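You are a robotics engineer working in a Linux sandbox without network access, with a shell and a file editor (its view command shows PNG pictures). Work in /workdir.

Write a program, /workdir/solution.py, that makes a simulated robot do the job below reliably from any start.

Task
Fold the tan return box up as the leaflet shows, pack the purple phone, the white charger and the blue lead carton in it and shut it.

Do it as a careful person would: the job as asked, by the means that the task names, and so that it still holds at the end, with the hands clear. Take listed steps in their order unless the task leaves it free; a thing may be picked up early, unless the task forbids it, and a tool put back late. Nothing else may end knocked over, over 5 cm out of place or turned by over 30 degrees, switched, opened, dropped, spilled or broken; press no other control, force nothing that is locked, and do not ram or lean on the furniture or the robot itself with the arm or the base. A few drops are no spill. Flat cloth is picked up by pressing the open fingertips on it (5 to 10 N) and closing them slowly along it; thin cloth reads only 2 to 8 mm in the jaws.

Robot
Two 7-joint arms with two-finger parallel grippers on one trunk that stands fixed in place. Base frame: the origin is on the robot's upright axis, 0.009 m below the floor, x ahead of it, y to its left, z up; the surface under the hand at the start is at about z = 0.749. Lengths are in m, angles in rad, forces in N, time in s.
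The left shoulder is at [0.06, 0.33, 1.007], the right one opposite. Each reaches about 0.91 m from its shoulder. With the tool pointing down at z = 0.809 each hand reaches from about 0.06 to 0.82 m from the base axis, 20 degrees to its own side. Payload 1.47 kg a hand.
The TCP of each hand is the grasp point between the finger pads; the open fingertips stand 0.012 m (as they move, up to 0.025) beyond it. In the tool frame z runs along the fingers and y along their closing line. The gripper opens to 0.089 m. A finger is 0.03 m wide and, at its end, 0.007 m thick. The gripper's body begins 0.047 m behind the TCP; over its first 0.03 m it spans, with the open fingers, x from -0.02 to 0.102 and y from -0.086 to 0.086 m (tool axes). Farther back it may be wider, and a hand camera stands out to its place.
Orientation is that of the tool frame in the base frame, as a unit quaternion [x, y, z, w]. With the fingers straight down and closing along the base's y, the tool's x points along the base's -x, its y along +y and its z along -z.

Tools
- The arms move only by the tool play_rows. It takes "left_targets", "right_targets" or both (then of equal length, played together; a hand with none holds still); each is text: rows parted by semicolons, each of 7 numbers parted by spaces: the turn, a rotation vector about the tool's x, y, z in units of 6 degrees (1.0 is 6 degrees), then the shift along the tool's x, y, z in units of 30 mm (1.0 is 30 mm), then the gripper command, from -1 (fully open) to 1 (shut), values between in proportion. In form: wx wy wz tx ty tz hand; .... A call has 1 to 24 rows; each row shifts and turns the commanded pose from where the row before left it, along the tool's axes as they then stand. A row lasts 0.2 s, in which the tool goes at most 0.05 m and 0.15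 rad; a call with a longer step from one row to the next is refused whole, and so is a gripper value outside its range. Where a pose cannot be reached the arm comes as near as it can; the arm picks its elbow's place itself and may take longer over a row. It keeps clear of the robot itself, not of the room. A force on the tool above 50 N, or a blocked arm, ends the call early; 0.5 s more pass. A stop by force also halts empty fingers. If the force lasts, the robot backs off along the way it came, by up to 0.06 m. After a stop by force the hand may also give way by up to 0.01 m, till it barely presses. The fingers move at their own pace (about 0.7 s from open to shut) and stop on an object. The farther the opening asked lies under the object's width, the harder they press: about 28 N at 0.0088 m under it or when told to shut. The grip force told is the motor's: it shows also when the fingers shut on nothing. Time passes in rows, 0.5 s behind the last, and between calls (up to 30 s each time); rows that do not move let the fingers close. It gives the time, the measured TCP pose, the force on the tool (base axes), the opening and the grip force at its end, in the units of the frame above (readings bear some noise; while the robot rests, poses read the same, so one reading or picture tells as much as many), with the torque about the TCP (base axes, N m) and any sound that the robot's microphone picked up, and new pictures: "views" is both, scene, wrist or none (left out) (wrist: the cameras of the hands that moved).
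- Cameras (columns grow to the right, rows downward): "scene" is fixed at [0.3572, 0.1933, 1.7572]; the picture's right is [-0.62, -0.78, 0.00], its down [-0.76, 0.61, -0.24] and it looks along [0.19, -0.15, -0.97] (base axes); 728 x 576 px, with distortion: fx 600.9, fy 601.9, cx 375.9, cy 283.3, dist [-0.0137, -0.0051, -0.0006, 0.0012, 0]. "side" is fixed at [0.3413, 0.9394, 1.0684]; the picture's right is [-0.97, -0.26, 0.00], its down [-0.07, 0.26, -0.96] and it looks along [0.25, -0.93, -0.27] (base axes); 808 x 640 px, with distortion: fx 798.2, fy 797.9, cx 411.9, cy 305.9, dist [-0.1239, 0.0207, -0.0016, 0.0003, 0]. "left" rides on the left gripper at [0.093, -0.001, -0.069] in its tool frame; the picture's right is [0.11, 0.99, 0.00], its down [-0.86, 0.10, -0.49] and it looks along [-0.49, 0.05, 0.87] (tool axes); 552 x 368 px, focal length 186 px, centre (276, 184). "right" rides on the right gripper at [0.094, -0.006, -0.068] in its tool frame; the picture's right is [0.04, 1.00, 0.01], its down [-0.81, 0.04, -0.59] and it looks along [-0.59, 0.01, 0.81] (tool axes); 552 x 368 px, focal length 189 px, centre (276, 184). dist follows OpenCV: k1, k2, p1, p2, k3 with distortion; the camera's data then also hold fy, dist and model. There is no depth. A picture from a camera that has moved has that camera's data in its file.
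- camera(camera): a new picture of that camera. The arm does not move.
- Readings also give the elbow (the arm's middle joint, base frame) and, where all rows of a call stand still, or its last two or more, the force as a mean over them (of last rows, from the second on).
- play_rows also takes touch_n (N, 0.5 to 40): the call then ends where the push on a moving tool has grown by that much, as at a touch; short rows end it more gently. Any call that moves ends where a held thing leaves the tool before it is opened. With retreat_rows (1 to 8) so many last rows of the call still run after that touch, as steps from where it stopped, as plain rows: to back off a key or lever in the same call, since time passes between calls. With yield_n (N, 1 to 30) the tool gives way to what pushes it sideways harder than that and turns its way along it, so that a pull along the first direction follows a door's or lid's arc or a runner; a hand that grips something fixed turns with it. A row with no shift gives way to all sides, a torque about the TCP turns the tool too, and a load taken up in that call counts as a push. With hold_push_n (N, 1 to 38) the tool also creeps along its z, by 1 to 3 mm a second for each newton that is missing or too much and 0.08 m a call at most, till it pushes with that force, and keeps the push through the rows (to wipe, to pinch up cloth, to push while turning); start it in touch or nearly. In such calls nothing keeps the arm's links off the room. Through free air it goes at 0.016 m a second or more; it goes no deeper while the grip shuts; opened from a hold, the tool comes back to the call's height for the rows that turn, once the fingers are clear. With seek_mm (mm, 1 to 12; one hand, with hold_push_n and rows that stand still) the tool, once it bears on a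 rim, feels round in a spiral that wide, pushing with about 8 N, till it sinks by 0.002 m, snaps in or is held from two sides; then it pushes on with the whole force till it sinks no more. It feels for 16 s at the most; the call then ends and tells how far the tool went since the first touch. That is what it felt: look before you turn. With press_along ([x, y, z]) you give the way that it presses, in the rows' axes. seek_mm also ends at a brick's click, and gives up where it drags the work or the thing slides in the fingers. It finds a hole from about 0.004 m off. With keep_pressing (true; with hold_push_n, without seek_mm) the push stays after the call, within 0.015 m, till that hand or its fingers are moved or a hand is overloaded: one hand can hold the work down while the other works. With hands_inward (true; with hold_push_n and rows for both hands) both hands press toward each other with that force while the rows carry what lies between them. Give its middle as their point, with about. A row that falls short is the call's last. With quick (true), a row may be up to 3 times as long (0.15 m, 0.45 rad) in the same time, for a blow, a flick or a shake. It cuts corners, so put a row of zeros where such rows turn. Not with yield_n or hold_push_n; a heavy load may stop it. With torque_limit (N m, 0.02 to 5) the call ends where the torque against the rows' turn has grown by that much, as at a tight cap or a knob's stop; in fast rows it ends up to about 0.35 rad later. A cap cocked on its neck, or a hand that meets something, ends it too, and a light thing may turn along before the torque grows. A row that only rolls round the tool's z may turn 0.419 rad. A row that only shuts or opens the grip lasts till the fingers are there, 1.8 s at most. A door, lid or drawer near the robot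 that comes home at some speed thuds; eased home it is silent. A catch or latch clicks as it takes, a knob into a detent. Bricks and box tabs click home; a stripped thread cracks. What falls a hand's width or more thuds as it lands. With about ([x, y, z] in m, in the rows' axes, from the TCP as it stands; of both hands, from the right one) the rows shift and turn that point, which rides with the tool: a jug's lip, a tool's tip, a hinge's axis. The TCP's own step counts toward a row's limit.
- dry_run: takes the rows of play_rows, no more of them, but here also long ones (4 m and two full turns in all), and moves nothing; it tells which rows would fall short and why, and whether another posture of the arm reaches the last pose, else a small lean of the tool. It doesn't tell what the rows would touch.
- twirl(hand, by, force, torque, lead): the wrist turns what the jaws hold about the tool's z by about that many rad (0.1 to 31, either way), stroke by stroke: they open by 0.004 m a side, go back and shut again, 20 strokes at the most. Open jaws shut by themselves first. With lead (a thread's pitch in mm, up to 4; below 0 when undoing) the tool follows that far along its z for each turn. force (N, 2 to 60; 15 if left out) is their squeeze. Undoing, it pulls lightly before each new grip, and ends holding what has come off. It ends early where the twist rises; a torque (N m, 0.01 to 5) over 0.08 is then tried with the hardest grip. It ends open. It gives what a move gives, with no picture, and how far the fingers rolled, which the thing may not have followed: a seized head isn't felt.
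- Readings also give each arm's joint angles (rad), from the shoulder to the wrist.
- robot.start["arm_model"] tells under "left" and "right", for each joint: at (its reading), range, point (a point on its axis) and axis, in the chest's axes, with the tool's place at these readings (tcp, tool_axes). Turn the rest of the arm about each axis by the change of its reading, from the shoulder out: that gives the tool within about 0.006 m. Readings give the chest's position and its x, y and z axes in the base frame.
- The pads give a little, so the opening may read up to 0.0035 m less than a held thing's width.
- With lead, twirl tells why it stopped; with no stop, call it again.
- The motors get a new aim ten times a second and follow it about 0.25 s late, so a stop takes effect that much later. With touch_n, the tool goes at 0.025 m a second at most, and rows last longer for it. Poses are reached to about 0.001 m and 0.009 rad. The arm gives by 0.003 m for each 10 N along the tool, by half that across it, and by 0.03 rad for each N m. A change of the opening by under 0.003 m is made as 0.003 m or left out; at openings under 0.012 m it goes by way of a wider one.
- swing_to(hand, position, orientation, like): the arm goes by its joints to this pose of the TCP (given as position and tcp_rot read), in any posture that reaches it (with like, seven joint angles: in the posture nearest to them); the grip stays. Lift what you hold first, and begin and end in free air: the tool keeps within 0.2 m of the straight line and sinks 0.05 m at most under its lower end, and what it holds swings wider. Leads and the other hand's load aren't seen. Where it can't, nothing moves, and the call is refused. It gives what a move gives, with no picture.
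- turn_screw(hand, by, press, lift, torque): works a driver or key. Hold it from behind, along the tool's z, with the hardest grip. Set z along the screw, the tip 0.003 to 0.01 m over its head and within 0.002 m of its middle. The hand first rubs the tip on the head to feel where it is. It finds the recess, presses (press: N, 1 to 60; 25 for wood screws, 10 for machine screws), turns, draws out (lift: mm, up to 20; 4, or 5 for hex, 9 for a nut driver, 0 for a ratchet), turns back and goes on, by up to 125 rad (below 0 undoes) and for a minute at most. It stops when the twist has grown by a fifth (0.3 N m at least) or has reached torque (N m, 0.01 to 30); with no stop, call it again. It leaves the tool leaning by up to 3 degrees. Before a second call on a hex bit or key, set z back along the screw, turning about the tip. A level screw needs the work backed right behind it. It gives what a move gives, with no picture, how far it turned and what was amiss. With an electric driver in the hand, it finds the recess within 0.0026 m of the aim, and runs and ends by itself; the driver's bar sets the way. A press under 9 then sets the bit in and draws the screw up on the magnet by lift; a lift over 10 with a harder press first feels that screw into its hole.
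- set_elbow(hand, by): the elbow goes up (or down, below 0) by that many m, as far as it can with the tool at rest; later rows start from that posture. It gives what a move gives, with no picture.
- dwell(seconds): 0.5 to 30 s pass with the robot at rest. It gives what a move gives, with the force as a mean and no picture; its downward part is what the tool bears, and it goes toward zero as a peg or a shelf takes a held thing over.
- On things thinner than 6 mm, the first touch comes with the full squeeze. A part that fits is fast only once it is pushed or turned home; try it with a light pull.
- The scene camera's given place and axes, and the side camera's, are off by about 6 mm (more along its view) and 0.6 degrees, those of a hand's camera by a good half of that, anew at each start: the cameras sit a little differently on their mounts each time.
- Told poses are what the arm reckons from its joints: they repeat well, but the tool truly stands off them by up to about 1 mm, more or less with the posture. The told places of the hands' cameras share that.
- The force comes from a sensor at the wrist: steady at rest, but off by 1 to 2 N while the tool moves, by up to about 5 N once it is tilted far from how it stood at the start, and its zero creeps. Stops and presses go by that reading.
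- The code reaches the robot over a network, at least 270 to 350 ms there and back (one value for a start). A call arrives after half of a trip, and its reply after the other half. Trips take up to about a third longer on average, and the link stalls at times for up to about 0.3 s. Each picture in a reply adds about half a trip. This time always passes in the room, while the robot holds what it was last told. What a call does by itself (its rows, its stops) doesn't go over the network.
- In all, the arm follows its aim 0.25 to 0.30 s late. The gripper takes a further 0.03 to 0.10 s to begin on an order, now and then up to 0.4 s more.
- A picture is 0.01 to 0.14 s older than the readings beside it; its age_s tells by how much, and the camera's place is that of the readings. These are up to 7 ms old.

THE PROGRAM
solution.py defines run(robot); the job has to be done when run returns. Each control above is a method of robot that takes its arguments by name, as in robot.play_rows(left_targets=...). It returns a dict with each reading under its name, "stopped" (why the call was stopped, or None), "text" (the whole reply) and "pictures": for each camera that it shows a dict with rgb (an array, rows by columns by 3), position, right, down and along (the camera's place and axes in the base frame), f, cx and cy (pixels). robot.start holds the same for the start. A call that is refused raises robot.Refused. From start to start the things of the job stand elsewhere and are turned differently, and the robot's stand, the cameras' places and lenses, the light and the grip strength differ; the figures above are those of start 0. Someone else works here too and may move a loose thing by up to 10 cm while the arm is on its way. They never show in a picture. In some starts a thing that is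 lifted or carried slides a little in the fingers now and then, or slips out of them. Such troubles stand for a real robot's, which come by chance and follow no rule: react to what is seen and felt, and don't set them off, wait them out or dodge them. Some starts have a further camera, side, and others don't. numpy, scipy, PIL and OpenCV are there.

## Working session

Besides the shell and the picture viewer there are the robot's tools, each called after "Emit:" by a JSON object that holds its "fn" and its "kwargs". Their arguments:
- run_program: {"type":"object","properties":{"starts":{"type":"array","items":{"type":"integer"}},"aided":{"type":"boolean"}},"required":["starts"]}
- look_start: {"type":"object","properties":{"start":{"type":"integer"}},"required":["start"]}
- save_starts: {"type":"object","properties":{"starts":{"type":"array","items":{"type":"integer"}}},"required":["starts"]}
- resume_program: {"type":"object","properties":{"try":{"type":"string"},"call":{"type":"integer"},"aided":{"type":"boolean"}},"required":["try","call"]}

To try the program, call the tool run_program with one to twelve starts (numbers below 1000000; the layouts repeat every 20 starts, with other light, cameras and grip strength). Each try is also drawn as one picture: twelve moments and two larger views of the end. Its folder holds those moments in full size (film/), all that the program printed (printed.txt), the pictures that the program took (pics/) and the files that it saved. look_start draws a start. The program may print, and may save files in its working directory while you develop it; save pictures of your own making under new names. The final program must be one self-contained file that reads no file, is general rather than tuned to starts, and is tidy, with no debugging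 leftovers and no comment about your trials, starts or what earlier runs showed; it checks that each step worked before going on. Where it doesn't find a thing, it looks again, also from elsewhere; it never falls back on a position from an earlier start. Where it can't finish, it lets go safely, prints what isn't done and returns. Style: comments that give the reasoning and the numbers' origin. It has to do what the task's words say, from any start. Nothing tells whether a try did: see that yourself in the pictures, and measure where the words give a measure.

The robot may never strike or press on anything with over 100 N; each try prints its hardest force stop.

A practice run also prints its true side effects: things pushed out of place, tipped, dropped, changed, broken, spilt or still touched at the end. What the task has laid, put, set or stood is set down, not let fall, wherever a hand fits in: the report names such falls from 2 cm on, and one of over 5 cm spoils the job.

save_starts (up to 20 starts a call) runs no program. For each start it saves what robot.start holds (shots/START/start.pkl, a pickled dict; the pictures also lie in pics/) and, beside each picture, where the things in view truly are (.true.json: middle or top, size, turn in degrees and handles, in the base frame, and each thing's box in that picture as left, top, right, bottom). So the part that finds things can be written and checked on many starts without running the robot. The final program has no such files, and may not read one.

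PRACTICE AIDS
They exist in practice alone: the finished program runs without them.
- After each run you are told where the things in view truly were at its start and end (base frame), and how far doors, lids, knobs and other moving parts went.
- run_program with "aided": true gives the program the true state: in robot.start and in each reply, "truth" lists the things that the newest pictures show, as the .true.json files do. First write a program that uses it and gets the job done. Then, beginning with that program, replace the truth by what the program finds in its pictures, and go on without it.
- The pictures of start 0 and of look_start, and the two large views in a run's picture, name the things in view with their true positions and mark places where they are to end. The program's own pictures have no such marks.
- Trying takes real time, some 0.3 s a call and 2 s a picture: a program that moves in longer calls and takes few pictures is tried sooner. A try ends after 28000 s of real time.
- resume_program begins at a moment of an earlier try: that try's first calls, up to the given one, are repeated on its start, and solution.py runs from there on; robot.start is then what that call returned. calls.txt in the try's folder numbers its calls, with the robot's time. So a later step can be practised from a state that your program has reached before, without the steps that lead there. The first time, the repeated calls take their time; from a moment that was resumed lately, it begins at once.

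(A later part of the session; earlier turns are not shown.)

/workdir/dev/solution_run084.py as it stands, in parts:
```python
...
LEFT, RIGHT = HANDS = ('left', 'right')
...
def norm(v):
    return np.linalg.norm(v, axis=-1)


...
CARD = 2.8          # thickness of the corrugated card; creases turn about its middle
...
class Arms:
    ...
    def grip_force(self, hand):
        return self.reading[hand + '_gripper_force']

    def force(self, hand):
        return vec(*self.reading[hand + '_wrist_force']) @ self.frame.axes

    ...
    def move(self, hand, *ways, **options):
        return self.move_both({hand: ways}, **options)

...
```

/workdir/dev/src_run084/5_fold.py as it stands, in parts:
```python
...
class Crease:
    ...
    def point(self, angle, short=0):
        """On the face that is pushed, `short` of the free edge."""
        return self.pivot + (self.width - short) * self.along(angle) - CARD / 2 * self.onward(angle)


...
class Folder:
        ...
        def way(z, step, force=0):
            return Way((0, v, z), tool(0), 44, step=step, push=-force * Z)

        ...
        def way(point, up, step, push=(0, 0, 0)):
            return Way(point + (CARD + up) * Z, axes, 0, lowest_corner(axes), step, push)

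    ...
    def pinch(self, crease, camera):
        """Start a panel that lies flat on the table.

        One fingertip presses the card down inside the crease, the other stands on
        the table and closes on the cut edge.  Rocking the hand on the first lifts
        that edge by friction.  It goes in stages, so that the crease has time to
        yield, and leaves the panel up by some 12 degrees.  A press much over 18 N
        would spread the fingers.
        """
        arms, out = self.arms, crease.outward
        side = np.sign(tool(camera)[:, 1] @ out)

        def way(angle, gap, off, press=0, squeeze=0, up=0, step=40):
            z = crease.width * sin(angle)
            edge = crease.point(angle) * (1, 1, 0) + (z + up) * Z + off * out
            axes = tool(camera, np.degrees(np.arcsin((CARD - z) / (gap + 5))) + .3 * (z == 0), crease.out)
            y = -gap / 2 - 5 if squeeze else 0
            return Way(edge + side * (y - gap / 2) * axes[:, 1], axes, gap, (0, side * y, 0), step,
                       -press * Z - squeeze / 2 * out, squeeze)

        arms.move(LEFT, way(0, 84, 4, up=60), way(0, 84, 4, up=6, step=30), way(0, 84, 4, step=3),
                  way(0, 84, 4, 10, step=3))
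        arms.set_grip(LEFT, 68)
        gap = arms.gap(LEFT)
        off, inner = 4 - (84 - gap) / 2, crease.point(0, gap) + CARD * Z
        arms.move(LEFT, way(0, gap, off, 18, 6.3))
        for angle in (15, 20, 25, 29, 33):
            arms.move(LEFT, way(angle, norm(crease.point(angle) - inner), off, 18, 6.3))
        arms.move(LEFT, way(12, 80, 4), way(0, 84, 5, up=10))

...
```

Emit:
{"fn": "resume_program", "kwargs": {"try": "085_start308", "call": 81, "aided": true}}

```text
start 308: the program ran to its end; ended at 601 s after 213 calls; force stops 0; side effects: return box lid is still touched; picture: runs/090_start308/film.png
truly, at the start (base frame, m): tan return box middle [0.51, 0.053, 0.732], turned 29.0 degrees; purple phone middle [0.328, -0.187, 0.764], turned 171.0 degrees; tan return box inside top [0.509, 0.055, 0.734], turned 29.0 degrees; white charger middle [0.385, -0.241, 0.747], turned 22.0 degrees; blue lead carton middle [0.451, -0.296, 0.746], turned 113.0 degrees; red job board middle [0.41, -0.241, 0.743], turned 44.0 degrees; tan return box left back ear middle [0.367, 0.08, 0.732], turned to 0.0 degrees (shut 90.0, open 0.0); tan return box left side middle [0.411, -0.001, 0.732], turned to 0.0 degrees (shut 90.0, open 0.0); tan return box back wall middle [0.466, 0.135, 0.732], turned to -0.0 degrees (shut 90.0, open 0.0); tan return box left lid wing middle [0.331, 0.165, 0.732], turned to 0.0 degrees (shut 90.0, open 0.0); tan return box left front ear middle [0.456, -0.084, 0.732], turned to 0.0 degrees (shut 90.0, open 0.0); tan return box lid middle [0.423, 0.212, 0.732], turned to 0.0 degrees (shut 90.0, open 0.0); tan return box front wall middle [0.555, -0.029, 0.732], turned to -0.0 degrees (shut 90.0, open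 0.0); tan return box wall top middle [0.566, -0.049, 0.732], turned to 0.0 degrees (shut 90.0, open 0.0); tan return box inner wall middle [0.576, -0.068, 0.732], turned to 0.0 degrees (shut 90.0, open 0.0); tan return box right back ear middle [0.565, 0.188, 0.732], turned to 0.0 degrees (shut 90.0, open 0.0)
truly, at the end (base frame, m): tan return box middle [0.466, 0.115, 0.732], turned -6.0 degrees; purple phone middle [0.328, -0.187, 0.764], turned 171.0 degrees; tan return box inside top [0.466, 0.117, 0.734], turned -6.0 degrees; white charger middle [0.385, -0.241, 0.747], turned 22.0 degrees; blue lead carton middle [0.451, -0.296, 0.746], turned 113.0 degrees; tan return box back wall middle [0.475, 0.208, 0.732], turned to -0.0 degrees (shut 90.0, open 0.0); tan return box lid middle [0.484, 0.296, 0.732], turned to 0.1 degrees (shut 90.0, open 0.0); tan return box lid flap middle [0.492, 0.379, 0.734], turned to 7.2 degrees (shut 90.0, open 0.0); tan return box left lid wing middle [0.381, 0.308, 0.732], turned to 0.2 degrees (shut 90.0, open 0.0); tan return box right lid wing middle [0.587, 0.288, 0.732], turned to 0.2 degrees (shut 90.0, open 0.0); tan return box right back ear middle [0.582, 0.193, 0.75], turned to -36.7 degrees (shut 90.0, open 0.0); tan return box left back ear middle [0.363, 0.218, 0.735], turned to 0.0 degrees (shut 90.0, open 0.0); tan return box right side middle [0.561, 0.106, 0.751], turned to 87.2 degrees (shut 90.0, open 0.0); tan return box left side middle [0.354, 0.126, 0.735], turned to 7.0 degrees (shut 90.0, open 0.0); tan return box front wall middle [0.457, 0.022, 0.732], turned to 0.0 degrees (shut 90.0, open 0.0); tan return box right front ear middle [0.566, 0.016, 0.75], turned to -36.7 degrees (shut 90.0, open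 0.0)
truly, parts that move: tan return box left back ear turns from 90 (shut) to 0 (open) degrees: 0 at the start, 0 to 0 on the way, 0 at the end; tan return box left side turns from 90 (shut) to 0 (open) degrees: 0 at the start, 0 to 38.5 on the way, 7 at the end; tan return box back wall turns from 90 (shut) to 0 (open) degrees: -0 at the start, -0.1 to -0 on the way, -0 at the end; tan return box left lid wing turns from 90 (shut) to 0 (open) degrees: 0 at the start, 0 to 0.2 on the way, 0.2 at the end; tan return box left front ear turns from 90 (shut) to 0 (open) degrees: 0 at the start, 0 to 0 on the way, 0 at the end; tan return box lid turns from 90 (shut) to 0 (open) degrees: 0 at the start, 0 to 0.1 on the way, 0.1 at the end; tan return box front wall turns from 90 (shut) to 0 (open) degrees: -0 at the start, -0 to -0 on the way, 0 at the end; tan return box wall top turns from 90 (shut) to 0 (open) degrees: 0 at the start, 0 to 0 on the way, -0 at the end
l (13,3.1,3,1) 0 g74 N10 +0/16 14/14 18/13 23/11 27/11 30/10 g68/11 =10 box[0.2 0. ] 0.0
l (0,0,0,0) 6 g73 N9 20/8 25/7 30/7 33/6 36/8 g69/11 =13 box[0.1 0. ] -0.1
l (13,3.1,1.5,2) 7 g74 N8 +7/14 21/9 +25/14 30/12 34/12 38/13 g66/14 =15 box[0.3 0. ] -0.0
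l (13,0,4,2) 7 g74 N8 +7/9 +21/12 26/11 30/12 35/12 38/11 g70/12 =15 box[ 0.4 -0.1] 0.0
l (13,3.1,3,2) 7 g73 N8 +7/15 21/10 +26/17 30/14 34/15 37/13 g65/14 =15 box[0.3 0. ] -0.1
l (0,0,0,0) 7 g74 N9 22/8 26/7 31/8 35/8 38/7 g70/10 =14 box[0. 0.] 0.0
l (13,3.1,3,1) 7 g74 N9 +7/15 21/11 26/12 31/10 35/10 38/11 g66/13 =14 box[0.5 0. ] -0.1
f (13,3.1,3,1) 0 g73 N8 +0/16 14/17 18/14 23/13 28/13 30/13 g68/13 =11 box[ 0.  -0.1] 0.0
f (0,0,0,0) 6 g73 N9 20/10 24/9 30/10 33/9 36/9 g70/12 =14 box[-0.   0.2] -0.2
f (13,3.1,1.5,2) 7 g73 N8 +7/16 20/12 +25/17 31/16 34/14 38/13 g65/15 =12 box[0. 0.] 0.0
f (13,0,4,2) 7 g72 N9 +7/12 +20/15 25/14 31/14 34/13 39/14 g70/13 =17 box[0. 0.] 0.0
f (13,3.1,3,2) 7 g73 N8 +7/16 21/14 27/12 +31/17 35/16 38/13 g65/14 =16 box[0. 0.] 0.0
f (0,0,0,0) 7 g73 N9 20/10 26/9 30/9 34/8 39/8 g68/10 =16 box[0. 0.] 0.0
f (13,3.1,3,1) 7 g73 N8 +7/12 21/13 25/12 30/12 34/11 38/10 g67/11 =14 box[0. 0.] 0.0
time 601.1 calls 294
```

```bash
cd /workdir && python - <<'E'
p='src/5_fold.py'; s=open(p).read()
a="""        off, inner = 4 - (84 - gap) / 2, crease.point(0, gap) + CARD * Z
        arms.move(LEFT, way(0, gap, off, 18, 6.3))
        for angle in (15, 20, 25, 29, 33):
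            arms.move(LEFT, way(angle, norm(crease.point(angle) - inner), off, 18, 6.3))
"""
b="""        off, inner, squeeze = 4 - (84 - gap) / 2, crease.point(0, gap) + CARD * Z, 6.3
        for angle in (0, 0, 15, 20, 25, 29, 33):
            arms.move(LEFT, way(angle, norm(crease.point(angle) - inner), off, 18, squeeze))
            # The pad slips off the edge when it pushes on it with 10 N or less.  That push is the
            # grip force, less the 0.3 of the press that spreads the fingers, plus half the wrist's.
            if arms.grip_force(LEFT) + arms.force(LEFT) @ (out / 2 - .3 * Z) < 12:
                squeeze = min(squeeze + 3.1, 12.5)
"""
assert a in s; open(p,'w').write(s.replace(a,b))
E
./t 85.308 'carton' | head -24; ./t 85.307 'charger' | head -22
```

```text
===== pack the carton
[357] pack L:0.3,329.9,200.2 F-0.2,-0.1,-0.2 g88.4/0 |  | box 0.9,-0.0 0
[358] hover R:34.7,-331.5,123.8 F-0.1,-1.1,0.1 g88.9/0 |  | box 0.9,-0.0 0
[360] hover R:34.1,-331.3,124.5 F-0.3,-0.8,0.0 g88.9/0 |  | box 0.9,-0.0 0
[362] hover R:34.2,-331.6,124.4 F-0.8,-1.0,0.3 g88.9/0 |  | box 0.9,-0.0 0
   found carton [  35.  -330.4   14.9] yaw 120 tilt 0 [80.7 45.8 17.7] err[-0.1 -0.1 -0.2] [18, 46, 82]
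   grasp [  35.  -330.4   11. ] cam -60 [ 0. -0.] w 45.8 gap 65.8 [0. 0. 5.] 0.0s
[364] pick R:34.3,-331.4,95.6 F-0.2,-1.2,0.2 g88.9/0 |  | box 0.9,-0.0 0
[366] pick R:34.9,-330.4,75.7 F-0.6,-1.1,-0.1 g65.5/0 |  | box 0.9,-0.0 0
[367] pick R:35.1,-330.2,15.2 F-0.7,-0.8,0.0 g65.5/0 |  | box 0.9,-0.0 0
[368] pick R:35.0,-330.2,11.9 F-0.7,-0.9,0.4 g46.0/4 |  | box 0.9,-0.0 0
[369] pick R:35.0,-330.1,11.9 F-0.7,-1.0,0.0 g45.5/10 |  | box 0.9,-0.0 0
[370] pick R:35.0,-329.9,50.7 F-0.7,-0.8,0.0 g40.8/0 |  | box 0.9,-0.0 0 stopped in row 3 (right hand): the held thing left the tool; the commanded pose is now the measured one
!!!!! TROUBLE stopped in row 3 (right hand): the held thing left the tool; the commanded pose is now the measured one
[371] withdraw L:0.2,330.1,200.2 F-0.2,-0.1,-0.5 g88.4/0 R:34.8,-330.0,51.9 F-0.9,-0.9,0.1 g50.7/0 |  | box 0.9,-0.0 0
[372] withdraw L:0.2,330.0,200.3 F-0.1,-0.1,-0.3 g88.4/0 R:22.9,-329.8,130.4 F-1.0,-0.7,0.2 g50.7/0 |  | box 0.9,-0.0 0
[373] withdraw L:-20.2,270.5,170.0 F-0.2,-0.0,-0.3 g30.4/0 R:-19.2,-189.6,170.1 F-0.9,-0.7,0.1 g29.9/0 |  | box 0.9,-0.0 0
   look err [ 0.4 -1.1] 0.11 BW=41(41.1) LID=0(0.4)
[376] pack L:0.3,330.1,199.8 F0.1,-0.4,-0.3 g88.9/0 |  | box -0.0,0.9 0
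[377] hover R:33.9,-329.5,125.2 F-0.8,-0.8,-0.1 g88.4/0 |  | box -0.0,0.9 0
[379] hover R:33.3,-328.8,125.7 F-0.6,-0.7,-0.2 g88.4/0 |  | box -0.0,0.9 0
[381] hover R:33.9,-329.1,125.2 F-0.5,-0.8,0.0 g88.4/0 |  | box -0.0,0.9 0
   found carton [  34.2 -330.    14.9] yaw 119 tilt 0 [80.7 45.8 17.7] err[ 0.2 -0.5 -0.2] [18, 46, 82]
   grasp [  34.2 -330.    11. ] cam -61 [ 0. -0.] w 45.8 gap 65.8 [0. 0. 5.] 0.0s
===== pack the charger
[313] pack L:-0.4,331.1,200.1 F0.0,0.0,0.1 g88.7/0 |  | box 0.4,-1.0 -0
[314] hover R:136.3,-546.0,123.4 F0.5,-0.2,1.1 g88.7/0 |  | box 0.4,-1.0 -0
[316] hover R:138.9,-545.3,123.8 F-0.0,0.1,1.0 g88.7/0 |  | box 0.4,-1.0 -0
[318] hover R:138.9,-546.1,124.5 F0.4,0.2,0.8 g88.7/0 |  | box 0.4,-1.0 -0
[320] hover R:190.6,-488.1,124.0 F0.2,0.4,1.0 g88.7/0 |  | box 0.4,-1.0 -0
[322] hover R:190.1,-487.9,123.2 F0.0,0.0,0.6 g88.7/0 |  | box 0.4,-1.0 -0
[324] hover R:190.4,-489.1,125.1 F0.3,0.1,0.9 g88.7/0 |  | box 0.4,-1.0 -0
   found charger [ 190.3 -488.2   17.7] yaw 33 tilt 0 [46.6 38.7 23.3] err[-0.1  0.1 -0.8] [22, 39, 47]
   grasp [ 190.3 -488.2   14.3] cam 33 [ 0. -0.] w 38.7 gap 58.7 [0.  0.  8.3] 0.0s
[326] pick R:190.5,-489.7,101.7 F-0.1,-0.1,0.3 g88.7/0 |  | box 0.4,-1.0 -0
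[328] pick R:190.7,-489.8,77.6 F0.1,0.1,0.7 g58.8/0 |  | box 0.4,-1.0 -0
[329] pick R:191.1,-490.2,18.5 F0.1,0.1,0.9 g58.8/0 |  | box 0.4,-1.0 -0
[330] pick R:191.1,-490.0,15.5 F0.1,-0.2,0.9 g38.8/28 |  | box 0.4,-1.0 -0
[331] pick R:190.8,-490.2,55.1 F0.1,0.3,0.1 g38.8/28 |  | box 0.4,-1.0 -0
[332] put R:125.1,-320.2,54.6 F0.5,0.3,1.0 g27.9/0 |  | box 0.4,-1.0 -0 stopped in row 7 (right hand): the held thing left the tool; the commanded pose is now the measured one
!!!!! TROUBLE stopped in row 7 (right hand): the held thing left the tool; the commanded pose is now the measured one
[333] withdraw L:-0.4,330.9,200.1 F-0.3,0.1,0.0 g88.7/0 R:125.0,-319.8,55.4 F0.2,0.1,0.8 g38.1/0 |  | box 0.4,-1.0 -0
[334] withdraw L:-0.3,330.9,200.0 F-0.1,-0.1,0.3 g88.7/0 R:113.9,-320.3,129.3 F0.4,0.1,0.6 g38.1/0 |  | box 0.4,-1.0 -0
[335] withdraw L:-20.8,270.6,170.3 F-0.3,0.0,0.3 g29.9/0 R:-20.6,-189.6,170.6 F0.2,0.6,0.7 g29.9/0 |  | box 0.4,-1.0 -0
   look err [-0.2  0.1] -0.07 BW=43(41.5) LID=0(0.3)
[338] pack L:-0.3,330.1,200.3 F-0.3,0.1,0.2 g88.7/0 |  | box 0.4,-0.5 -0
```

```bash
cd /workdir && ./mk final && awk 'length>120' solution.py | wc -l && diff solution.py dev/solution_run084.py
```

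```text
0
1130,1136c1130,1133
<         off, inner, squeeze = 4 - (84 - gap) / 2, crease.point(0, gap) + CARD * Z, 6.3
<         for angle in (0, 0, 15, 20, 25, 29, 33):
<             arms.move(LEFT, way(angle, norm(crease.point(angle) - inner), off, 18, squeeze))
<             # The pad slips off the edge when it pushes on it with 10 N or less.  That push is the
<             # grip force, less the 0.3 of the press that spreads the fingers, plus half the wrist's.
<             if arms.grip_force(LEFT) + arms.force(LEFT) @ (out / 2 - .3 * Z) < 12:
<                 squeeze = min(squeeze + 3.1, 12.5)
---
>         off, inner = 4 - (84 - gap) / 2, crease.point(0, gap) + CARD * Z
>         arms.move(LEFT, way(0, gap, off, 18, 6.3))
>         for angle in (15, 20, 25, 29, 33):
>             arms.move(LEFT, way(angle, norm(crease.point(angle) - inner), off, 18, 6.3))
```

Emit:
{"fn": "run_program", "kwargs": {"starts": [310,311,312,313,314,315,316,317,318,319]}}

```text
start 310: the program ran to its end; ended at 906 s after 411 calls; force stops 0; side effects: none; picture: runs/091_start310/film.png
truly, at the start (base frame, m): tan return box middle [0.518, 0.206, 0.751], turned 23.0 degrees; purple phone middle [0.492, -0.162, 0.786], turned 26.0 degrees; tan return box inside top [0.517, 0.208, 0.753], turned 23.0 degrees; white charger middle [0.563, -0.163, 0.768], turned 151.0 degrees; blue lead carton middle [0.638, -0.205, 0.764], turned -34.0 degrees; tan return box left side middle [0.414, 0.161, 0.751], turned to 0.0 degrees (shut 90.0, open 0.0); tan return box left back ear middle [0.378, 0.247, 0.751], turned to 0.0 degrees (shut 90.0, open 0.0); tan return box left front ear middle [0.452, 0.075, 0.751], turned to 0.0 degrees (shut 90.0, open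 0.0); tan return box back wall middle [0.481, 0.292, 0.751], turned to -0.0 degrees (shut 90.0, open 0.0); tan return box front wall middle [0.555, 0.121, 0.751], turned to -0.0 degrees (shut 90.0, open 0.0); tan return box left lid wing middle [0.35, 0.334, 0.751], turned to 0.0 degrees (shut 90.0, open 0.0); tan return box wall top middle [0.564, 0.1, 0.751], turned to -0.0 degrees (shut 90.0, open 0.0); red job board middle [0.562, -0.19, 0.763], turned 67.0 degrees; tan return box inner wall middle [0.573, 0.08, 0.751], turned to 0.0 degrees (shut 90.0, open 0.0); tan return box lid middle [0.446, 0.373, 0.751], turned to 0.0 degrees (shut 90.0, open 0.0); tan return box right side middle [0.622, 0.251, 0.751], turned to 0.0 degrees (shut 90.0, open 0.0)
truly, at the end (base frame, m): tan return box middle [0.48, 0.105, 0.751], turned 7.0 degrees; tan return box inside top [0.479, 0.106, 0.753], turned 7.0 degrees; tan return box wall top middle [0.488, 0.034, 0.789], turned to 87.7 degrees (shut 90.0, open 0.0); tan return box front wall middle [0.488, 0.031, 0.77], turned to 89.2 degrees (shut 90.0, open 0.0); tan return box lid flap middle [0.487, 0.042, 0.777], turned to 86.4 degrees (shut 90.0, open 0.0); tan return box inner wall middle [0.487, 0.038, 0.771], turned to 91.2 degrees (shut 90.0, open 0.0); tan return box left front ear middle [0.417, 0.026, 0.771], turned to 89.5 degrees (shut 90.0, open 0.0); tan return box right front ear middle [0.558, 0.042, 0.771], turned to 89.5 degrees (shut 90.0, open 0.0); tan return box lid middle [0.479, 0.112, 0.79], turned to 92.5 degrees (shut 90.0, open 0.0); tan return box left lid wing middle [0.392, 0.099, 0.776], turned to 97.3 degrees (shut 90.0, open 0.0); tan return box right lid wing middle [0.567, 0.119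, 0.776], turned to 95.4 degrees (shut 90.0, open 0.0); red job board middle [0.562, -0.19, 0.763], turned 67.0 degrees; tan return box left side middle [0.386, 0.094, 0.77], turned to 88.9 degrees (shut 90.0, open 0.0); tan return box right side middle [0.573, 0.115, 0.77], turned to 88.9 degrees (shut 90.0, open 0.0); tan return box back wall middle [0.471, 0.179, 0.77], turned to 86.6 degrees (shut 90.0, open 0.0); tan return box left back ear middle [0.399, 0.167, 0.77], turned to 89.2 degrees (shut 90.0, open 0.0)
truly, parts that move: tan return box left side turns from 90 (shut) to 0 (open) degrees: 0 at the start, 0 to 158.8 on the way, 88.9 at the end; tan return box left back ear turns from 90 (shut) to 0 (open) degrees: 0 at the start, -72.9 to 147.9 on the way, 89.2 at the end; tan return box left front ear turns from 90 (shut) to 0 (open) degrees: 0 at the start, -73 to 150.1 on the way, 89.5 at the end; tan return box back wall turns from 90 (shut) to 0 (open) degrees: -0 at the start, -0.1 to 90.7 on the way, 86.6 at the end; tan return box front wall turns from 90 (shut) to 0 (open) degrees: -0 at the start, -0 to 90.7 on the way, 89.2 at the end; tan return box left lid wing turns from 90 (shut) to 0 (open) degrees: 0 at the start, -0.2 to 167.8 on the way, 97.3 at the end; tan return box wall top turns from 90 (shut) to 0 (open) degrees: -0 at the start, -0.1 to 98.3 on the way, 87.7 at the end; tan return box inner wall turns from 90 (shut) to 0 (open) degrees: 0 at the start, 0 to 107.2 on the way, 91.2 at the end
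The box is folded, packed and shut.

start 311: the program ran to its end; ended at 907 s after 401 calls; force stops 0; side effects: none; picture: runs/091_start311/film.png
truly, at the start (base frame, m): tan return box middle [0.473, 0.206, 0.745], turned 13.0 degrees; purple phone middle [0.616, -0.159, 0.779], turned 81.0 degrees; tan return box inside top [0.472, 0.207, 0.746], turned 13.0 degrees; white charger middle [0.684, -0.137, 0.761], turned 49.0 degrees; blue lead carton middle [0.765, -0.123, 0.759], turned 51.0 degrees; tan return box left side middle [0.362, 0.181, 0.745], turned to 0.0 degrees (shut 90.0, open 0.0); tan return box front wall middle [0.493, 0.115, 0.745], turned to -0.0 degrees (shut 90.0, open 0.0); tan return box back wall middle [0.452, 0.297, 0.745], turned to -0.0 degrees (shut 90.0, open 0.0); tan return box left back ear middle [0.342, 0.272, 0.745], turned to 0.0 degrees (shut 90.0, open 0.0); tan return box left front ear middle [0.383, 0.089, 0.745], turned to 0.0 degrees (shut 90.0, open 0.0); tan return box wall top middle [0.498, 0.093, 0.745], turned to 0.0 degrees (shut 90.0, open 0.0); tan return box inner wall middle [0.502, 0.071, 0.745], turned to 0.0 degrees (shut 90.0, open 0.0); tan return box right side middle [0.583, 0.23, 0.745], turned to 0.0 degrees (shut 90.0, open 0.0); tan return box lid middle [0.433, 0.383, 0.745], turned to 0.0 degrees (shut 90.0, open 0.0); tan return box right back ear middle [0.563, 0.321, 0.745], turned to 0.0 degrees (shut 90.0, open 0.0); tan return box left lid wing middle [0.331, 0.363, 0.745], turned to 0.0 degrees (shut 90.0, open 0.0)
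truly, at the end (base frame, m): tan return box middle [0.431, 0.134, 0.745], turned 14.0 degrees; purple phone middle [0.438, 0.099, 0.751], turned 104.0 degrees; tan return box inside top [0.43, 0.135, 0.746], turned 14.0 degrees; white charger middle [0.467, 0.179, 0.758], turned 14.0 degrees; blue lead carton middle [0.389, 0.164, 0.756], turned 14.0 degrees; tan return box wall top middle [0.448, 0.065, 0.783], turned to 89.9 degrees (shut 90.0, open 0.0); tan return box front wall middle [0.448, 0.061, 0.764], turned to 89.2 degrees (shut 90.0, open 0.0); tan return box lid flap middle [0.446, 0.073, 0.77], turned to 86.3 degrees (shut 90.0, open 0.0); tan return box inner wall middle [0.447, 0.068, 0.764], turned to 89.0 degrees (shut 90.0, open 0.0); tan return box left front ear middle [0.379, 0.048, 0.764], turned to 89.5 degrees (shut 90.0, open 0.0); tan return box right front ear middle [0.516, 0.082, 0.764], turned to 89.5 degrees (shut 90.0, open 0.0); tan return box lid middle [0.429, 0.141, 0.784], turned to 92.6 degrees (shut 90.0, open 0.0); tan return box left lid wing middle [0.344, 0.117, 0.77], turned to 94.5 degrees (shut 90.0, open 0.0); tan return box right lid wing middle [0.515, 0.159, 0.77], turned to 94.1 degrees (shut 90.0, open 0.0); tan return box left side middle [0.339, 0.111, 0.764], turned to 89.0 degrees (shut 90.0, open 0.0); tan return box right side middle [0.522, 0.156, 0.764], turned to 89.0 degrees (shut 90.0, open 0.0)
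truly, parts that move: tan return box left side turns from 90 (shut) to 0 (open) degrees: 0 at the start, 0 to 159 on the way, 89 at the end; tan return box front wall turns from 90 (shut) to 0 (open) degrees: -0 at the start, -0 to 90.8 on the way, 89.2 at the end; tan return box back wall turns from 90 (shut) to 0 (open) degrees: -0 at the start, -0.1 to 90.7 on the way, 86.5 at the end; tan return box left back ear turns from 90 (shut) to 0 (open) degrees: 0 at the start, -73.4 to 150.6 on the way, 89.2 at the end; tan return box left front ear turns from 90 (shut) to 0 (open) degrees: 0 at the start, -73.4 to 146.8 on the way, 89.5 at the end; tan return box wall top turns from 90 (shut) to 0 (open) degrees: 0 at the start, 0 to 98.3 on the way, 89.9 at the end; tan return box inner wall turns from 90 (shut) to 0 (open) degrees: 0 at the start, 0 to 108.2 on the way, 89 at the end; tan return box right side turns from 90 (shut) to 0 (open) degrees: 0 at the start, 0 to 159.5 on the way, 89 at the end
The box is folded, packed and shut.

start 312: the program ran to its end; ended at 1002 s after 440 calls; force stops 1, the hardest at 50 N; side effects: none; picture: runs/091_start312/film.png
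truly, at the start (base frame, m): tan return box middle [0.647, 0.252, 0.737], turned 10.0 degrees; purple phone middle [0.765, -0.201, 0.771], turned -128.0 degrees; tan return box inside top [0.647, 0.253, 0.738], turned 10.0 degrees; white charger middle [0.68, -0.215, 0.753], turned 19.0 degrees; blue lead carton middle [0.594, -0.19, 0.751], turned 27.0 degrees; tan return box left side middle [0.536, 0.232, 0.737], turned to 0.0 degrees (shut 90.0, open 0.0); tan return box left front ear middle [0.552, 0.139, 0.737], turned to 0.0 degrees (shut 90.0, open 0.0); tan return box left back ear middle [0.52, 0.323, 0.737], turned to 0.0 degrees (shut 90.0, open 0.0); tan return box front wall middle [0.663, 0.16, 0.737], turned to -0.0 degrees (shut 90.0, open 0.0); tan return box wall top middle [0.667, 0.138, 0.737], turned to -0.0 degrees (shut 90.0, open 0.0); tan return box inner wall middle [0.671, 0.116, 0.737], turned to 0.0 degrees (shut 90.0, open 0.0); tan return box back wall middle [0.631, 0.344, 0.737], turned to -0.0 degrees (shut 90.0, open 0.0); tan return box left lid wing middle [0.513, 0.415, 0.737], turned to 0.0 degrees (shut 90.0, open 0.0); tan return box lid middle [0.615, 0.43, 0.737], turned to 0.0 degrees (shut 90.0, open 0.0); tan return box right side middle [0.758, 0.271, 0.737], turned to 0.0 degrees (shut 90.0, open 0.0); tan return box right front ear middle [0.775, 0.179, 0.737], turned to 0.0 degrees (shut 90.0, open 0.0)
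truly, at the end (base frame, m): tan return box middle [0.598, 0.047, 0.737], turned 2.0 degrees; purple phone middle [0.594, 0.011, 0.743], turned 92.0 degrees; tan return box inside top [0.598, 0.048, 0.738], turned 2.0 degrees; white charger middle [0.643, 0.084, 0.75], turned 2.0 degrees; blue lead carton middle [0.56, 0.085, 0.748], turned 2.0 degrees; tan return box wall top middle [0.601, -0.024, 0.775], turned to 87.0 degrees (shut 90.0, open 0.0); tan return box front wall middle [0.601, -0.028, 0.756], turned to 89.2 degrees (shut 90.0, open 0.0); tan return box lid flap middle [0.601, -0.016, 0.762], turned to 86.4 degrees (shut 90.0, open 0.0); tan return box inner wall middle [0.601, -0.021, 0.757], turned to 91.9 degrees (shut 90.0, open 0.0); tan return box left front ear middle [0.53, -0.027, 0.756], turned to 89.4 degrees (shut 90.0, open 0.0); tan return box right front ear middle [0.672, -0.022, 0.756], turned to 89.4 degrees (shut 90.0, open 0.0); red job board middle [0.674, -0.187, 0.749], turned -88.0 degrees; tan return box lid middle [0.598, 0.054, 0.776], turned to 92.5 degrees (shut 90.0, open 0.0); tan return box left lid wing middle [0.511, 0.048, 0.762], turned to 99.7 degrees (shut 90.0, open 0.0); tan return box right lid wing middle [0.686, 0.054, 0.762], turned to 96.3 degrees (shut 90.0, open 0.0); tan return box left side middle [0.504, 0.043, 0.756], turned to 88.8 degrees (shut 90.0, open 0.0)
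truly, parts that move: tan return box left side turns from 90 (shut) to 0 (open) degrees: 0 at the start, 0 to 159.1 on the way, 88.8 at the end; tan return box left front ear turns from 90 (shut) to 0 (open) degrees: 0 at the start, -73.9 to 149.3 on the way, 89.4 at the end; tan return box left back ear turns from 90 (shut) to 0 (open) degrees: 0 at the start, -73.8 to 147.4 on the way, 89.2 at the end; tan return box front wall turns from 90 (shut) to 0 (open) degrees: -0 at the start, -0 to 90.8 on the way, 89.2 at the end; tan return box wall top turns from 90 (shut) to 0 (open) degrees: -0 at the start, -0 to 98.3 on the way, 87 at the end; tan return box inner wall turns from 90 (shut) to 0 (open) degrees: 0 at the start, 0 to 107.9 on the way, 91.9 at the end; tan return box back wall turns from 90 (shut) to 0 (open) degrees: -0 at the start, -0.1 to 90.7 on the way, 86.6 at the end; tan return box left lid wing turns from 90 (shut) to 0 (open) degrees: 0 at the start, -0.2 to 172 on the way, 99.7 at the end
Trying to fold and lock the front: stopped in row 1 (left hand): the force on the tool passed its limit at 50 N (the readings are from after the stop); the commanded pose is now the measured one.
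The box is folded, packed and shut.

start 313: the program ran to its end; ended at 895 s after 409 calls; force stops 0; side effects: none; picture: runs/091_start313/film.png
truly, at the start (base frame, m): tan return box middle [0.521, 0.13, 0.732], turned 22.0 degrees; purple phone middle [0.524, -0.191, 0.768], turned -147.0 degrees; tan return box inside top [0.52, 0.132, 0.734], turned 22.0 degrees; white charger middle [0.492, -0.239, 0.748], turned 144.0 degrees; blue lead carton middle [0.47, -0.318, 0.746], turned 1.0 degrees; tan return box right side middle [0.626, 0.173, 0.732], turned to 0.0 degrees (shut 90.0, open 0.0); red job board middle [0.504, -0.26, 0.745], turned -12.0 degrees; tan return box right back ear middle [0.591, 0.258, 0.732], turned to 0.0 degrees (shut 90.0, open 0.0); tan return box right front ear middle [0.661, 0.085, 0.732], turned to 0.0 degrees (shut 90.0, open 0.0); tan return box back wall middle [0.486, 0.217, 0.732], turned to -0.0 degrees (shut 90.0, open 0.0); tan return box front wall middle [0.556, 0.044, 0.732], turned to -0.0 degrees (shut 90.0, open 0.0); tan return box right lid wing middle [0.549, 0.339, 0.732], turned to 0.0 degrees (shut 90.0, open 0.0); tan return box wall top middle [0.564, 0.023, 0.732], turned to -0.0 degrees (shut 90.0, open 0.0); leaflet middle [0.813, 0.013, 0.863], turned -98.0 degrees; tan return box inner wall middle [0.572, 0.003, 0.732], turned to 0.0 degrees (shut 90.0, open 0.0); tan return box lid middle [0.453, 0.299, 0.732], turned to 0.0 degrees (shut 90.0, open 0.0)
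truly, at the end (base frame, m): tan return box middle [0.465, 0.043, 0.732], turned -4.0 degrees; purple phone middle [0.465, 0.009, 0.738], turned 86.0 degrees; tan return box inside top [0.465, 0.045, 0.734], turned -4.0 degrees; white charger middle [0.514, 0.076, 0.744], turned 176.0 degrees; blue lead carton middle [0.437, 0.083, 0.743], turned -4.0 degrees; tan return box wall top middle [0.46, -0.028, 0.77], turned to 88.2 degrees (shut 90.0, open 0.0); tan return box front wall middle [0.46, -0.031, 0.751], turned to 89.2 degrees (shut 90.0, open 0.0); tan return box lid flap middle [0.461, -0.02, 0.758], turned to 86.4 degrees (shut 90.0, open 0.0); tan return box inner wall middle [0.46, -0.024, 0.752], turned to 90.8 degrees (shut 90.0, open 0.0); tan return box left front ear middle [0.389, -0.023, 0.752], turned to 89.4 degrees (shut 90.0, open 0.0); tan return box right front ear middle [0.531, -0.032, 0.752], turned to 89.4 degrees (shut 90.0, open 0.0); tan return box lid middle [0.465, 0.05, 0.771], turned to 92.4 degrees (shut 90.0, open 0.0); tan return box left lid wing middle [0.377, 0.053, 0.757], turned to 96.0 degrees (shut 90.0, open 0.0); tan return box right lid wing middle [0.553, 0.042, 0.757], turned to 94.4 degrees (shut 90.0, open 0.0); tan return box left side middle [0.371, 0.049, 0.751], turned to 88.8 degrees (shut 90.0, open 0.0); tan return box right side middle [0.559, 0.037, 0.751], turned to 88.9 degrees (shut 90.0, open 0.0)
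truly, parts that move: tan return box right side turns from 90 (shut) to 0 (open) degrees: 0 at the start, 0 to 159.6 on the way, 88.9 at the end; tan return box right back ear turns from 90 (shut) to 0 (open) degrees: 0 at the start, -75.2 to 150.8 on the way, 89.2 at the end; tan return box right front ear turns from 90 (shut) to 0 (open) degrees: 0 at the start, -75.2 to 149 on the way, 89.4 at the end; tan return box back wall turns from 90 (shut) to 0 (open) degrees: -0 at the start, -0.1 to 90.7 on the way, 86.5 at the end; tan return box front wall turns from 90 (shut) to 0 (open) degrees: -0 at the start, -0 to 90.7 on the way, 89.2 at the end; tan return box right lid wing turns from 90 (shut) to 0 (open) degrees: 0 at the start, 0 to 162 on the way, 94.4 at the end; tan return box wall top turns from 90 (shut) to 0 (open) degrees: -0 at the start, -0.1 to 98.2 on the way, 88.2 at the end; tan return box inner wall turns from 90 (shut) to 0 (open) degrees: 0 at the start, 0 to 107.7 on the way, 90.8 at the end
The box is folded, packed and shut.

start 314: the program ran to its end; ended at 934 s after 418 calls; force stops 0; side effects: none; picture: runs/091_start314/film.png
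truly, at the start (base frame, m): tan return box middle [0.616, -0.061, 0.743], turned 27.0 degrees; purple phone middle [0.506, -0.399, 0.775], turned -155.0 degrees; tan return box inside top [0.616, -0.059, 0.745], turned 27.0 degrees; white charger middle [0.545, -0.356, 0.759], turned 102.0 degrees; blue lead carton middle [0.647, -0.344, 0.756], turned 66.0 degrees; tan return box left back ear middle [0.474, -0.029, 0.743], turned to 0.0 degrees (shut 90.0, open 0.0); tan return box left lid wing middle [0.441, 0.056, 0.743], turned to 0.0 degrees (shut 90.0, open 0.0); tan return box back wall middle [0.574, 0.022, 0.743], turned to -0.0 degrees (shut 90.0, open 0.0); tan return box left side middle [0.515, -0.112, 0.743], turned to 0.0 degrees (shut 90.0, open 0.0); tan return box lid middle [0.535, 0.101, 0.743], turned to -0.0 degrees (shut 90.0, open 0.0); tan return box lid flap middle [0.497, 0.175, 0.743], turned to 0.0 degrees (shut 90.0, open 0.0); tan return box left front ear middle [0.558, -0.196, 0.743], turned to 0.0 degrees (shut 90.0, open 0.0); red job board middle [0.57, -0.365, 0.754], turned 112.0 degrees; tan return box right lid wing middle [0.626, 0.15, 0.743], turned to 0.0 degrees (shut 90.0, open 0.0); tan return box right back ear middle [0.675, 0.072, 0.743], turned to 0.0 degrees (shut 90.0, open 0.0); tan return box front wall middle [0.659, -0.144, 0.743], turned to -0.0 degrees (shut 90.0, open 0.0)
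truly, at the end (base frame, m): tan return box middle [0.581, 0.041, 0.743], turned -11.0 degrees; purple phone middle [0.573, 0.006, 0.749], turned 79.0 degrees; tan return box inside top [0.581, 0.043, 0.745], turned -11.0 degrees; white charger middle [0.632, 0.067, 0.756], turned 169.0 degrees; blue lead carton middle [0.554, 0.089, 0.754], turned -11.0 degrees; tan return box wall top middle [0.567, -0.028, 0.781], turned to 88.0 degrees (shut 90.0, open 0.0); tan return box front wall middle [0.566, -0.032, 0.762], turned to 89.2 degrees (shut 90.0, open 0.0); tan return box lid flap middle [0.568, -0.02, 0.768], turned to 86.2 degrees (shut 90.0, open 0.0); tan return box inner wall middle [0.567, -0.025, 0.763], turned to 91.0 degrees (shut 90.0, open 0.0); tan return box left front ear middle [0.497, -0.014, 0.763], turned to 89.5 degrees (shut 90.0, open 0.0); tan return box right front ear middle [0.636, -0.042, 0.763], turned to 89.5 degrees (shut 90.0, open 0.0); tan return box lid middle [0.582, 0.048, 0.782], turned to 92.8 degrees (shut 90.0, open 0.0); tan return box left lid wing middle [0.495, 0.063, 0.768], turned to 95.8 degrees (shut 90.0, open 0.0); tan return box left side middle [0.488, 0.06, 0.762], turned to 88.9 degrees (shut 90.0, open 0.0); tan return box right lid wing middle [0.667, 0.028, 0.768], turned to 99.8 degrees (shut 90.0, open 0.0); tan return box right side middle [0.673, 0.023, 0.762], turned to 88.8 degrees (shut 90.0, open 0.0)
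truly, parts that move: tan return box left back ear turns from 90 (shut) to 0 (open) degrees: 0 at the start, -72.3 to 148.5 on the way, 89.2 at the end; tan return box left lid wing turns from 90 (shut) to 0 (open) degrees: 0 at the start, 0 to 165.1 on the way, 95.8 at the end; tan return box back wall turns from 90 (shut) to 0 (open) degrees: -0 at the start, -0.1 to 90.7 on the way, 86.6 at the end; tan return box left side turns from 90 (shut) to 0 (open) degrees: 0 at the start, 0 to 158.7 on the way, 88.9 at the end; tan return box lid turns from 90 (shut) to 0 (open) degrees: -0 at the start, -0.6 to 92.9 on the way, 92.8 at the end; tan return box lid flap turns from 90 (shut) to 0 (open) degrees: 0 at the start, -18.2 to 100.6 on the way, 86.2 at the end; tan return box left front ear turns from 90 (shut) to 0 (open) degrees: 0 at the start, -72.4 to 147.7 on the way, 89.5 at the end; tan return box right lid wing turns from 90 (shut) to 0 (open) degrees: 0 at the start, 0 to 172 on the way, 99.8 at the end
The box is folded, packed and shut.

start 315: the program ran to its end; ended at 1055 s after 453 calls; force stops 0; side effects: none; picture: runs/091_start315/film.png
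truly, at the start (base frame, m): tan return box middle [0.597, -0.11, 0.745], turned -1.0 degrees; purple phone middle [0.69, -0.45, 0.776], turned -52.0 degrees; tan return box inside top [0.597, -0.109, 0.746], turned -1.0 degrees; white charger middle [0.615, -0.429, 0.759], turned -116.0 degrees; blue lead carton middle [0.546, -0.404, 0.758], turned 17.0 degrees; tan return box left back ear middle [0.487, -0.015, 0.745], turned to 0.0 degrees (shut 90.0, open 0.0); tan return box left lid wing middle [0.498, 0.076, 0.745], turned to 0.0 degrees (shut 90.0, open 0.0); tan return box back wall middle [0.599, -0.017, 0.745], turned to -0.0 degrees (shut 90.0, open 0.0); tan return box lid middle [0.601, 0.071, 0.745], turned to -0.0 degrees (shut 90.0, open 0.0); tan return box left side middle [0.484, -0.108, 0.745], turned to 0.0 degrees (shut 90.0, open 0.0); tan return box lid flap middle [0.603, 0.154, 0.745], turned to 0.0 degrees (shut 90.0, open 0.0); tan return box right lid wing middle [0.705, 0.071, 0.745], turned to 0.0 degrees (shut 90.0, open 0.0); tan return box right back ear middle [0.712, -0.02, 0.745], turned to 0.0 degrees (shut 90.0, open 0.0); tan return box left front ear middle [0.482, -0.202, 0.745], turned to 0.0 degrees (shut 90.0, open 0.0); tan return box right side middle [0.711, -0.113, 0.745], turned to 0.0 degrees (shut 90.0, open 0.0); tan return box front wall middle [0.595, -0.204, 0.745], turned to -0.0 degrees (shut 90.0, open 0.0)
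truly, at the end (base frame, m): tan return box middle [0.636, 0.077, 0.745], turned -12.0 degrees; purple phone middle [0.625, 0.04, 0.75], turned 77.0 degrees; tan return box inside top [0.636, 0.078, 0.746], turned -12.0 degrees; white charger middle [0.691, 0.102, 0.757], turned 168.0 degrees; blue lead carton middle [0.608, 0.124, 0.755], turned -12.0 degrees; tan return box wall top middle [0.621, 0.007, 0.783], turned to 90.0 degrees (shut 90.0, open 0.0); tan return box front wall middle [0.62, 0.004, 0.764], turned to 89.2 degrees (shut 90.0, open 0.0); tan return box lid flap middle [0.622, 0.015, 0.769], turned to 86.2 degrees (shut 90.0, open 0.0); tan return box inner wall middle [0.621, 0.011, 0.764], turned to 89.0 degrees (shut 90.0, open 0.0); tan return box left front ear middle [0.551, 0.022, 0.764], turned to 89.5 degrees (shut 90.0, open 0.0); tan return box right front ear middle [0.69, -0.008, 0.764], turned to 89.5 degrees (shut 90.0, open 0.0); tan return box lid middle [0.637, 0.084, 0.783], turned to 92.8 degrees (shut 90.0, open 0.0); tan return box left lid wing middle [0.551, 0.1, 0.769], turned to 96.2 degrees (shut 90.0, open 0.0); tan return box left side middle [0.543, 0.097, 0.764], turned to 89.0 degrees (shut 90.0, open 0.0); tan return box right lid wing middle [0.721, 0.063, 0.769], turned to 101.3 degrees (shut 90.0, open 0.0); tan return box right side middle [0.728, 0.057, 0.764], turned to 89.2 degrees (shut 90.0, open 0.0)
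truly, parts that move: tan return box left back ear turns from 90 (shut) to 0 (open) degrees: 0 at the start, -71.4 to 152 on the way, 89.2 at the end; tan return box left lid wing turns from 90 (shut) to 0 (open) degrees: 0 at the start, -0.1 to 165.6 on the way, 96.2 at the end; tan return box back wall turns from 90 (shut) to 0 (open) degrees: -0 at the start, -0.1 to 90.7 on the way, 86.6 at the end; tan return box lid turns from 90 (shut) to 0 (open) degrees: -0 at the start, -1.5 to 92.9 on the way, 92.8 at the end; tan return box left side turns from 90 (shut) to 0 (open) degrees: 0 at the start, 0 to 158.4 on the way, 89 at the end; tan return box lid flap turns from 90 (shut) to 0 (open) degrees: 0 at the start, -21.1 to 101.4 on the way, 86.2 at the end; tan return box right lid wing turns from 90 (shut) to 0 (open) degrees: 0 at the start, 0 to 172 on the way, 101.3 at the end; tan return box right back ear turns from 90 (shut) to 0 (open) degrees: 0 at the start, -75 to 153.6 on the way, 89.2 at the end
Trying to pack the charger: the fingers missed the charger.
The box is folded, packed and shut.

start 316: the program ran to its end; ended at 904 s after 414 calls; force stops 0; side effects: none; picture: runs/091_start316/film.png
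truly, at the start (base frame, m): tan return box middle [0.558, 0.252, 0.741], turned -7.0 degrees; purple phone middle [0.594, -0.215, 0.772], turned -79.0 degrees; tan return box inside top [0.558, 0.253, 0.743], turned -7.0 degrees; white charger middle [0.544, -0.172, 0.755], turned -51.0 degrees; blue lead carton middle [0.487, -0.115, 0.754], turned 34.0 degrees; red job board middle [0.548, -0.152, 0.752], turned -144.0 degrees; tan return box left side middle [0.445, 0.266, 0.741], turned to 0.0 degrees (shut 90.0, open 0.0); tan return box left front ear middle [0.434, 0.172, 0.741], turned to 0.0 degrees (shut 90.0, open 0.0); tan return box left back ear middle [0.457, 0.358, 0.741], turned to 0.0 degrees (shut 90.0, open 0.0); tan return box front wall middle [0.546, 0.159, 0.741], turned to -0.0 degrees (shut 90.0, open 0.0); tan return box wall top middle [0.543, 0.137, 0.741], turned to -0.0 degrees (shut 90.0, open 0.0); tan return box inner wall middle [0.541, 0.115, 0.741], turned to 0.0 degrees (shut 90.0, open 0.0); tan return box back wall middle [0.569, 0.344, 0.741], turned to -0.0 degrees (shut 90.0, open 0.0); tan return box left lid wing middle [0.478, 0.447, 0.741], turned to 0.0 degrees (shut 90.0, open 0.0); tan return box right front ear middle [0.658, 0.144, 0.741], turned to 0.0 degrees (shut 90.0, open 0.0); tan return box right side middle [0.67, 0.238, 0.741], turned to 0.0 degrees (shut 90.0, open 0.0)
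truly, at the end (base frame, m): tan return box middle [0.481, 0.135, 0.741], turned 7.0 degrees; purple phone middle [0.487, 0.099, 0.747], turned 97.0 degrees; tan return box inside top [0.481, 0.136, 0.743], turned 7.0 degrees; white charger middle [0.523, 0.173, 0.753], turned 7.0 degrees; blue lead carton middle [0.441, 0.17, 0.752], turned 8.0 degrees; tan return box wall top middle [0.49, 0.064, 0.779], turned to 87.1 degrees (shut 90.0, open 0.0); tan return box front wall middle [0.49, 0.061, 0.76], turned to 89.2 degrees (shut 90.0, open 0.0); tan return box lid flap middle [0.489, 0.073, 0.766], turned to 86.2 degrees (shut 90.0, open 0.0); tan return box inner wall middle [0.49, 0.068, 0.761], turned to 91.8 degrees (shut 90.0, open 0.0); tan return box left front ear middle [0.42, 0.055, 0.76], turned to 89.5 degrees (shut 90.0, open 0.0); tan return box right front ear middle [0.56, 0.074, 0.76], turned to 89.5 degrees (shut 90.0, open 0.0); tan return box lid middle [0.48, 0.142, 0.78], turned to 92.8 degrees (shut 90.0, open 0.0); red job board middle [0.548, -0.152, 0.752], turned -144.0 degrees; tan return box left lid wing middle [0.394, 0.128, 0.766], turned to 100.1 degrees (shut 90.0, open 0.0); tan return box right lid wing middle [0.567, 0.151, 0.766], turned to 96.7 degrees (shut 90.0, open 0.0); tan return box left side middle [0.387, 0.123, 0.76], turned to 88.9 degrees (shut 90.0, open 0.0)
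truly, parts that move: tan return box left side turns from 90 (shut) to 0 (open) degrees: 0 at the start, 0 to 158.7 on the way, 88.9 at the end; tan return box left front ear turns from 90 (shut) to 0 (open) degrees: 0 at the start, -72.4 to 147.7 on the way, 89.5 at the end; tan return box left back ear turns from 90 (shut) to 0 (open) degrees: 0 at the start, -72.4 to 145 on the way, 89.2 at the end; tan return box front wall turns from 90 (shut) to 0 (open) degrees: -0 at the start, -0 to 90.8 on the way, 89.2 at the end; tan return box wall top turns from 90 (shut) to 0 (open) degrees: -0 at the start, -0.1 to 98.2 on the way, 87.1 at the end; tan return box inner wall turns from 90 (shut) to 0 (open) degrees: 0 at the start, 0 to 107.9 on the way, 91.8 at the end; tan return box back wall turns from 90 (shut) to 0 (open) degrees: -0 at the start, -0.1 to 90.7 on the way, 86.6 at the end; tan return box left lid wing turns from 90 (shut) to 0 (open) degrees: 0 at the start, 0 to 172 on the way, 100.1 at the end
The box is folded, packed and shut.

start 317: the program ran to its end; ended at 1013 s after 459 calls; force stops 0; side effects: none; picture: runs/091_start317/film.png
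truly, at the start (base frame, m): tan return box middle [0.573, 0.078, 0.732], turned 9.0 degrees; purple phone middle [0.71, -0.219, 0.764], turned 51.0 degrees; tan return box inside top [0.573, 0.08, 0.734], turned 9.0 degrees; white charger middle [0.69, -0.302, 0.747], turned 80.0 degrees; blue lead carton middle [0.652, -0.396, 0.745], turned 177.0 degrees; tan return box left side middle [0.461, 0.061, 0.732], turned to 0.0 degrees (shut 90.0, open 0.0); tan return box left back ear middle [0.448, 0.153, 0.732], turned to 0.0 degrees (shut 90.0, open 0.0); tan return box left front ear middle [0.476, -0.032, 0.732], turned to 0.0 degrees (shut 90.0, open 0.0); tan return box back wall middle [0.559, 0.17, 0.732], turned to -0.0 degrees (shut 90.0, open 0.0); tan return box left lid wing middle [0.443, 0.244, 0.732], turned to 0.0 degrees (shut 90.0, open 0.0); tan return box front wall middle [0.587, -0.014, 0.732], turned to -0.0 degrees (shut 90.0, open 0.0); tan return box wall top middle [0.591, -0.036, 0.732], turned to -0.0 degrees (shut 90.0, open 0.0); tan return box lid middle [0.546, 0.257, 0.732], turned to -0.0 degrees (shut 90.0, open 0.0); tan return box inner wall middle [0.594, -0.058, 0.732], turned to 0.0 degrees (shut 90.0, open 0.0); red job board middle [0.671, -0.313, 0.743], turned -18.0 degrees; tan return box right side middle [0.685, 0.095, 0.732], turned to 0.0 degrees (shut 90.0, open 0.0)
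truly, at the end (base frame, m): tan return box middle [0.563, 0.01, 0.732], turned -5.0 degrees; purple phone middle [0.558, -0.026, 0.738], turned 84.0 degrees; tan return box inside top [0.563, 0.012, 0.734], turned -5.0 degrees; white charger middle [0.611, 0.043, 0.744], turned -5.0 degrees; blue lead carton middle [0.535, 0.051, 0.742], turned 175.0 degrees; tan return box wall top middle [0.556, -0.06, 0.771], turned to 80.6 degrees (shut 90.0, open 0.0); tan return box front wall middle [0.556, -0.064, 0.751], turned to 89.3 degrees (shut 90.0, open 0.0); tan return box lid flap middle [0.557, -0.052, 0.757], turned to 86.2 degrees (shut 90.0, open 0.0); tan return box inner wall middle [0.557, -0.057, 0.753], turned to 98.2 degrees (shut 90.0, open 0.0); tan return box left front ear middle [0.486, -0.054, 0.752], turned to 89.5 degrees (shut 90.0, open 0.0); tan return box right front ear middle [0.627, -0.066, 0.752], turned to 89.5 degrees (shut 90.0, open 0.0); tan return box lid middle [0.563, 0.018, 0.771], turned to 92.8 degrees (shut 90.0, open 0.0); tan return box left lid wing middle [0.476, 0.022, 0.757], turned to 98.6 degrees (shut 90.0, open 0.0); tan return box left side middle [0.469, 0.019, 0.751], turned to 88.8 degrees (shut 90.0, open 0.0); tan return box right lid wing middle [0.651, 0.007, 0.757], turned to 94.4 degrees (shut 90.0, open 0.0); tan return box right side middle [0.657, 0.002, 0.751], turned to 88.8 degrees (shut 90.0, open 0.0)
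truly, parts that move: tan return box left side turns from 90 (shut) to 0 (open) degrees: 0 at the start, 0 to 159.2 on the way, 88.8 at the end; tan return box left back ear turns from 90 (shut) to 0 (open) degrees: 0 at the start, -74 to 151.7 on the way, 89.2 at the end; tan return box left front ear turns from 90 (shut) to 0 (open) degrees: 0 at the start, -74.1 to 148.2 on the way, 89.5 at the end; tan return box back wall turns from 90 (shut) to 0 (open) degrees: -0 at the start, -0 to 90.7 on the way, 86.6 at the end; tan return box left lid wing turns from 90 (shut) to 0 (open) degrees: 0 at the start, -0.2 to 170.4 on the way, 98.6 at the end; tan return box front wall turns from 90 (shut) to 0 (open) degrees: -0 at the start, -0 to 90.7 on the way, 89.3 at the end; tan return box wall top turns from 90 (shut) to 0 (open) degrees: -0 at the start, -0.1 to 98.4 on the way, 80.6 at the end; tan return box lid turns from 90 (shut) to 0 (open) degrees: -0 at the start, -2 to 92.8 on the way, 92.8 at the end
Trying to fold and lock the front: the front wall doesn't close up.
Trying to fold and lock the front: the front wall doesn't close up.
The box is folded, packed and shut.

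start 318: the program ran to its end; ended at 912 s after 423 calls; force stops 0; side effects: none; picture: runs/091_start318/film.png
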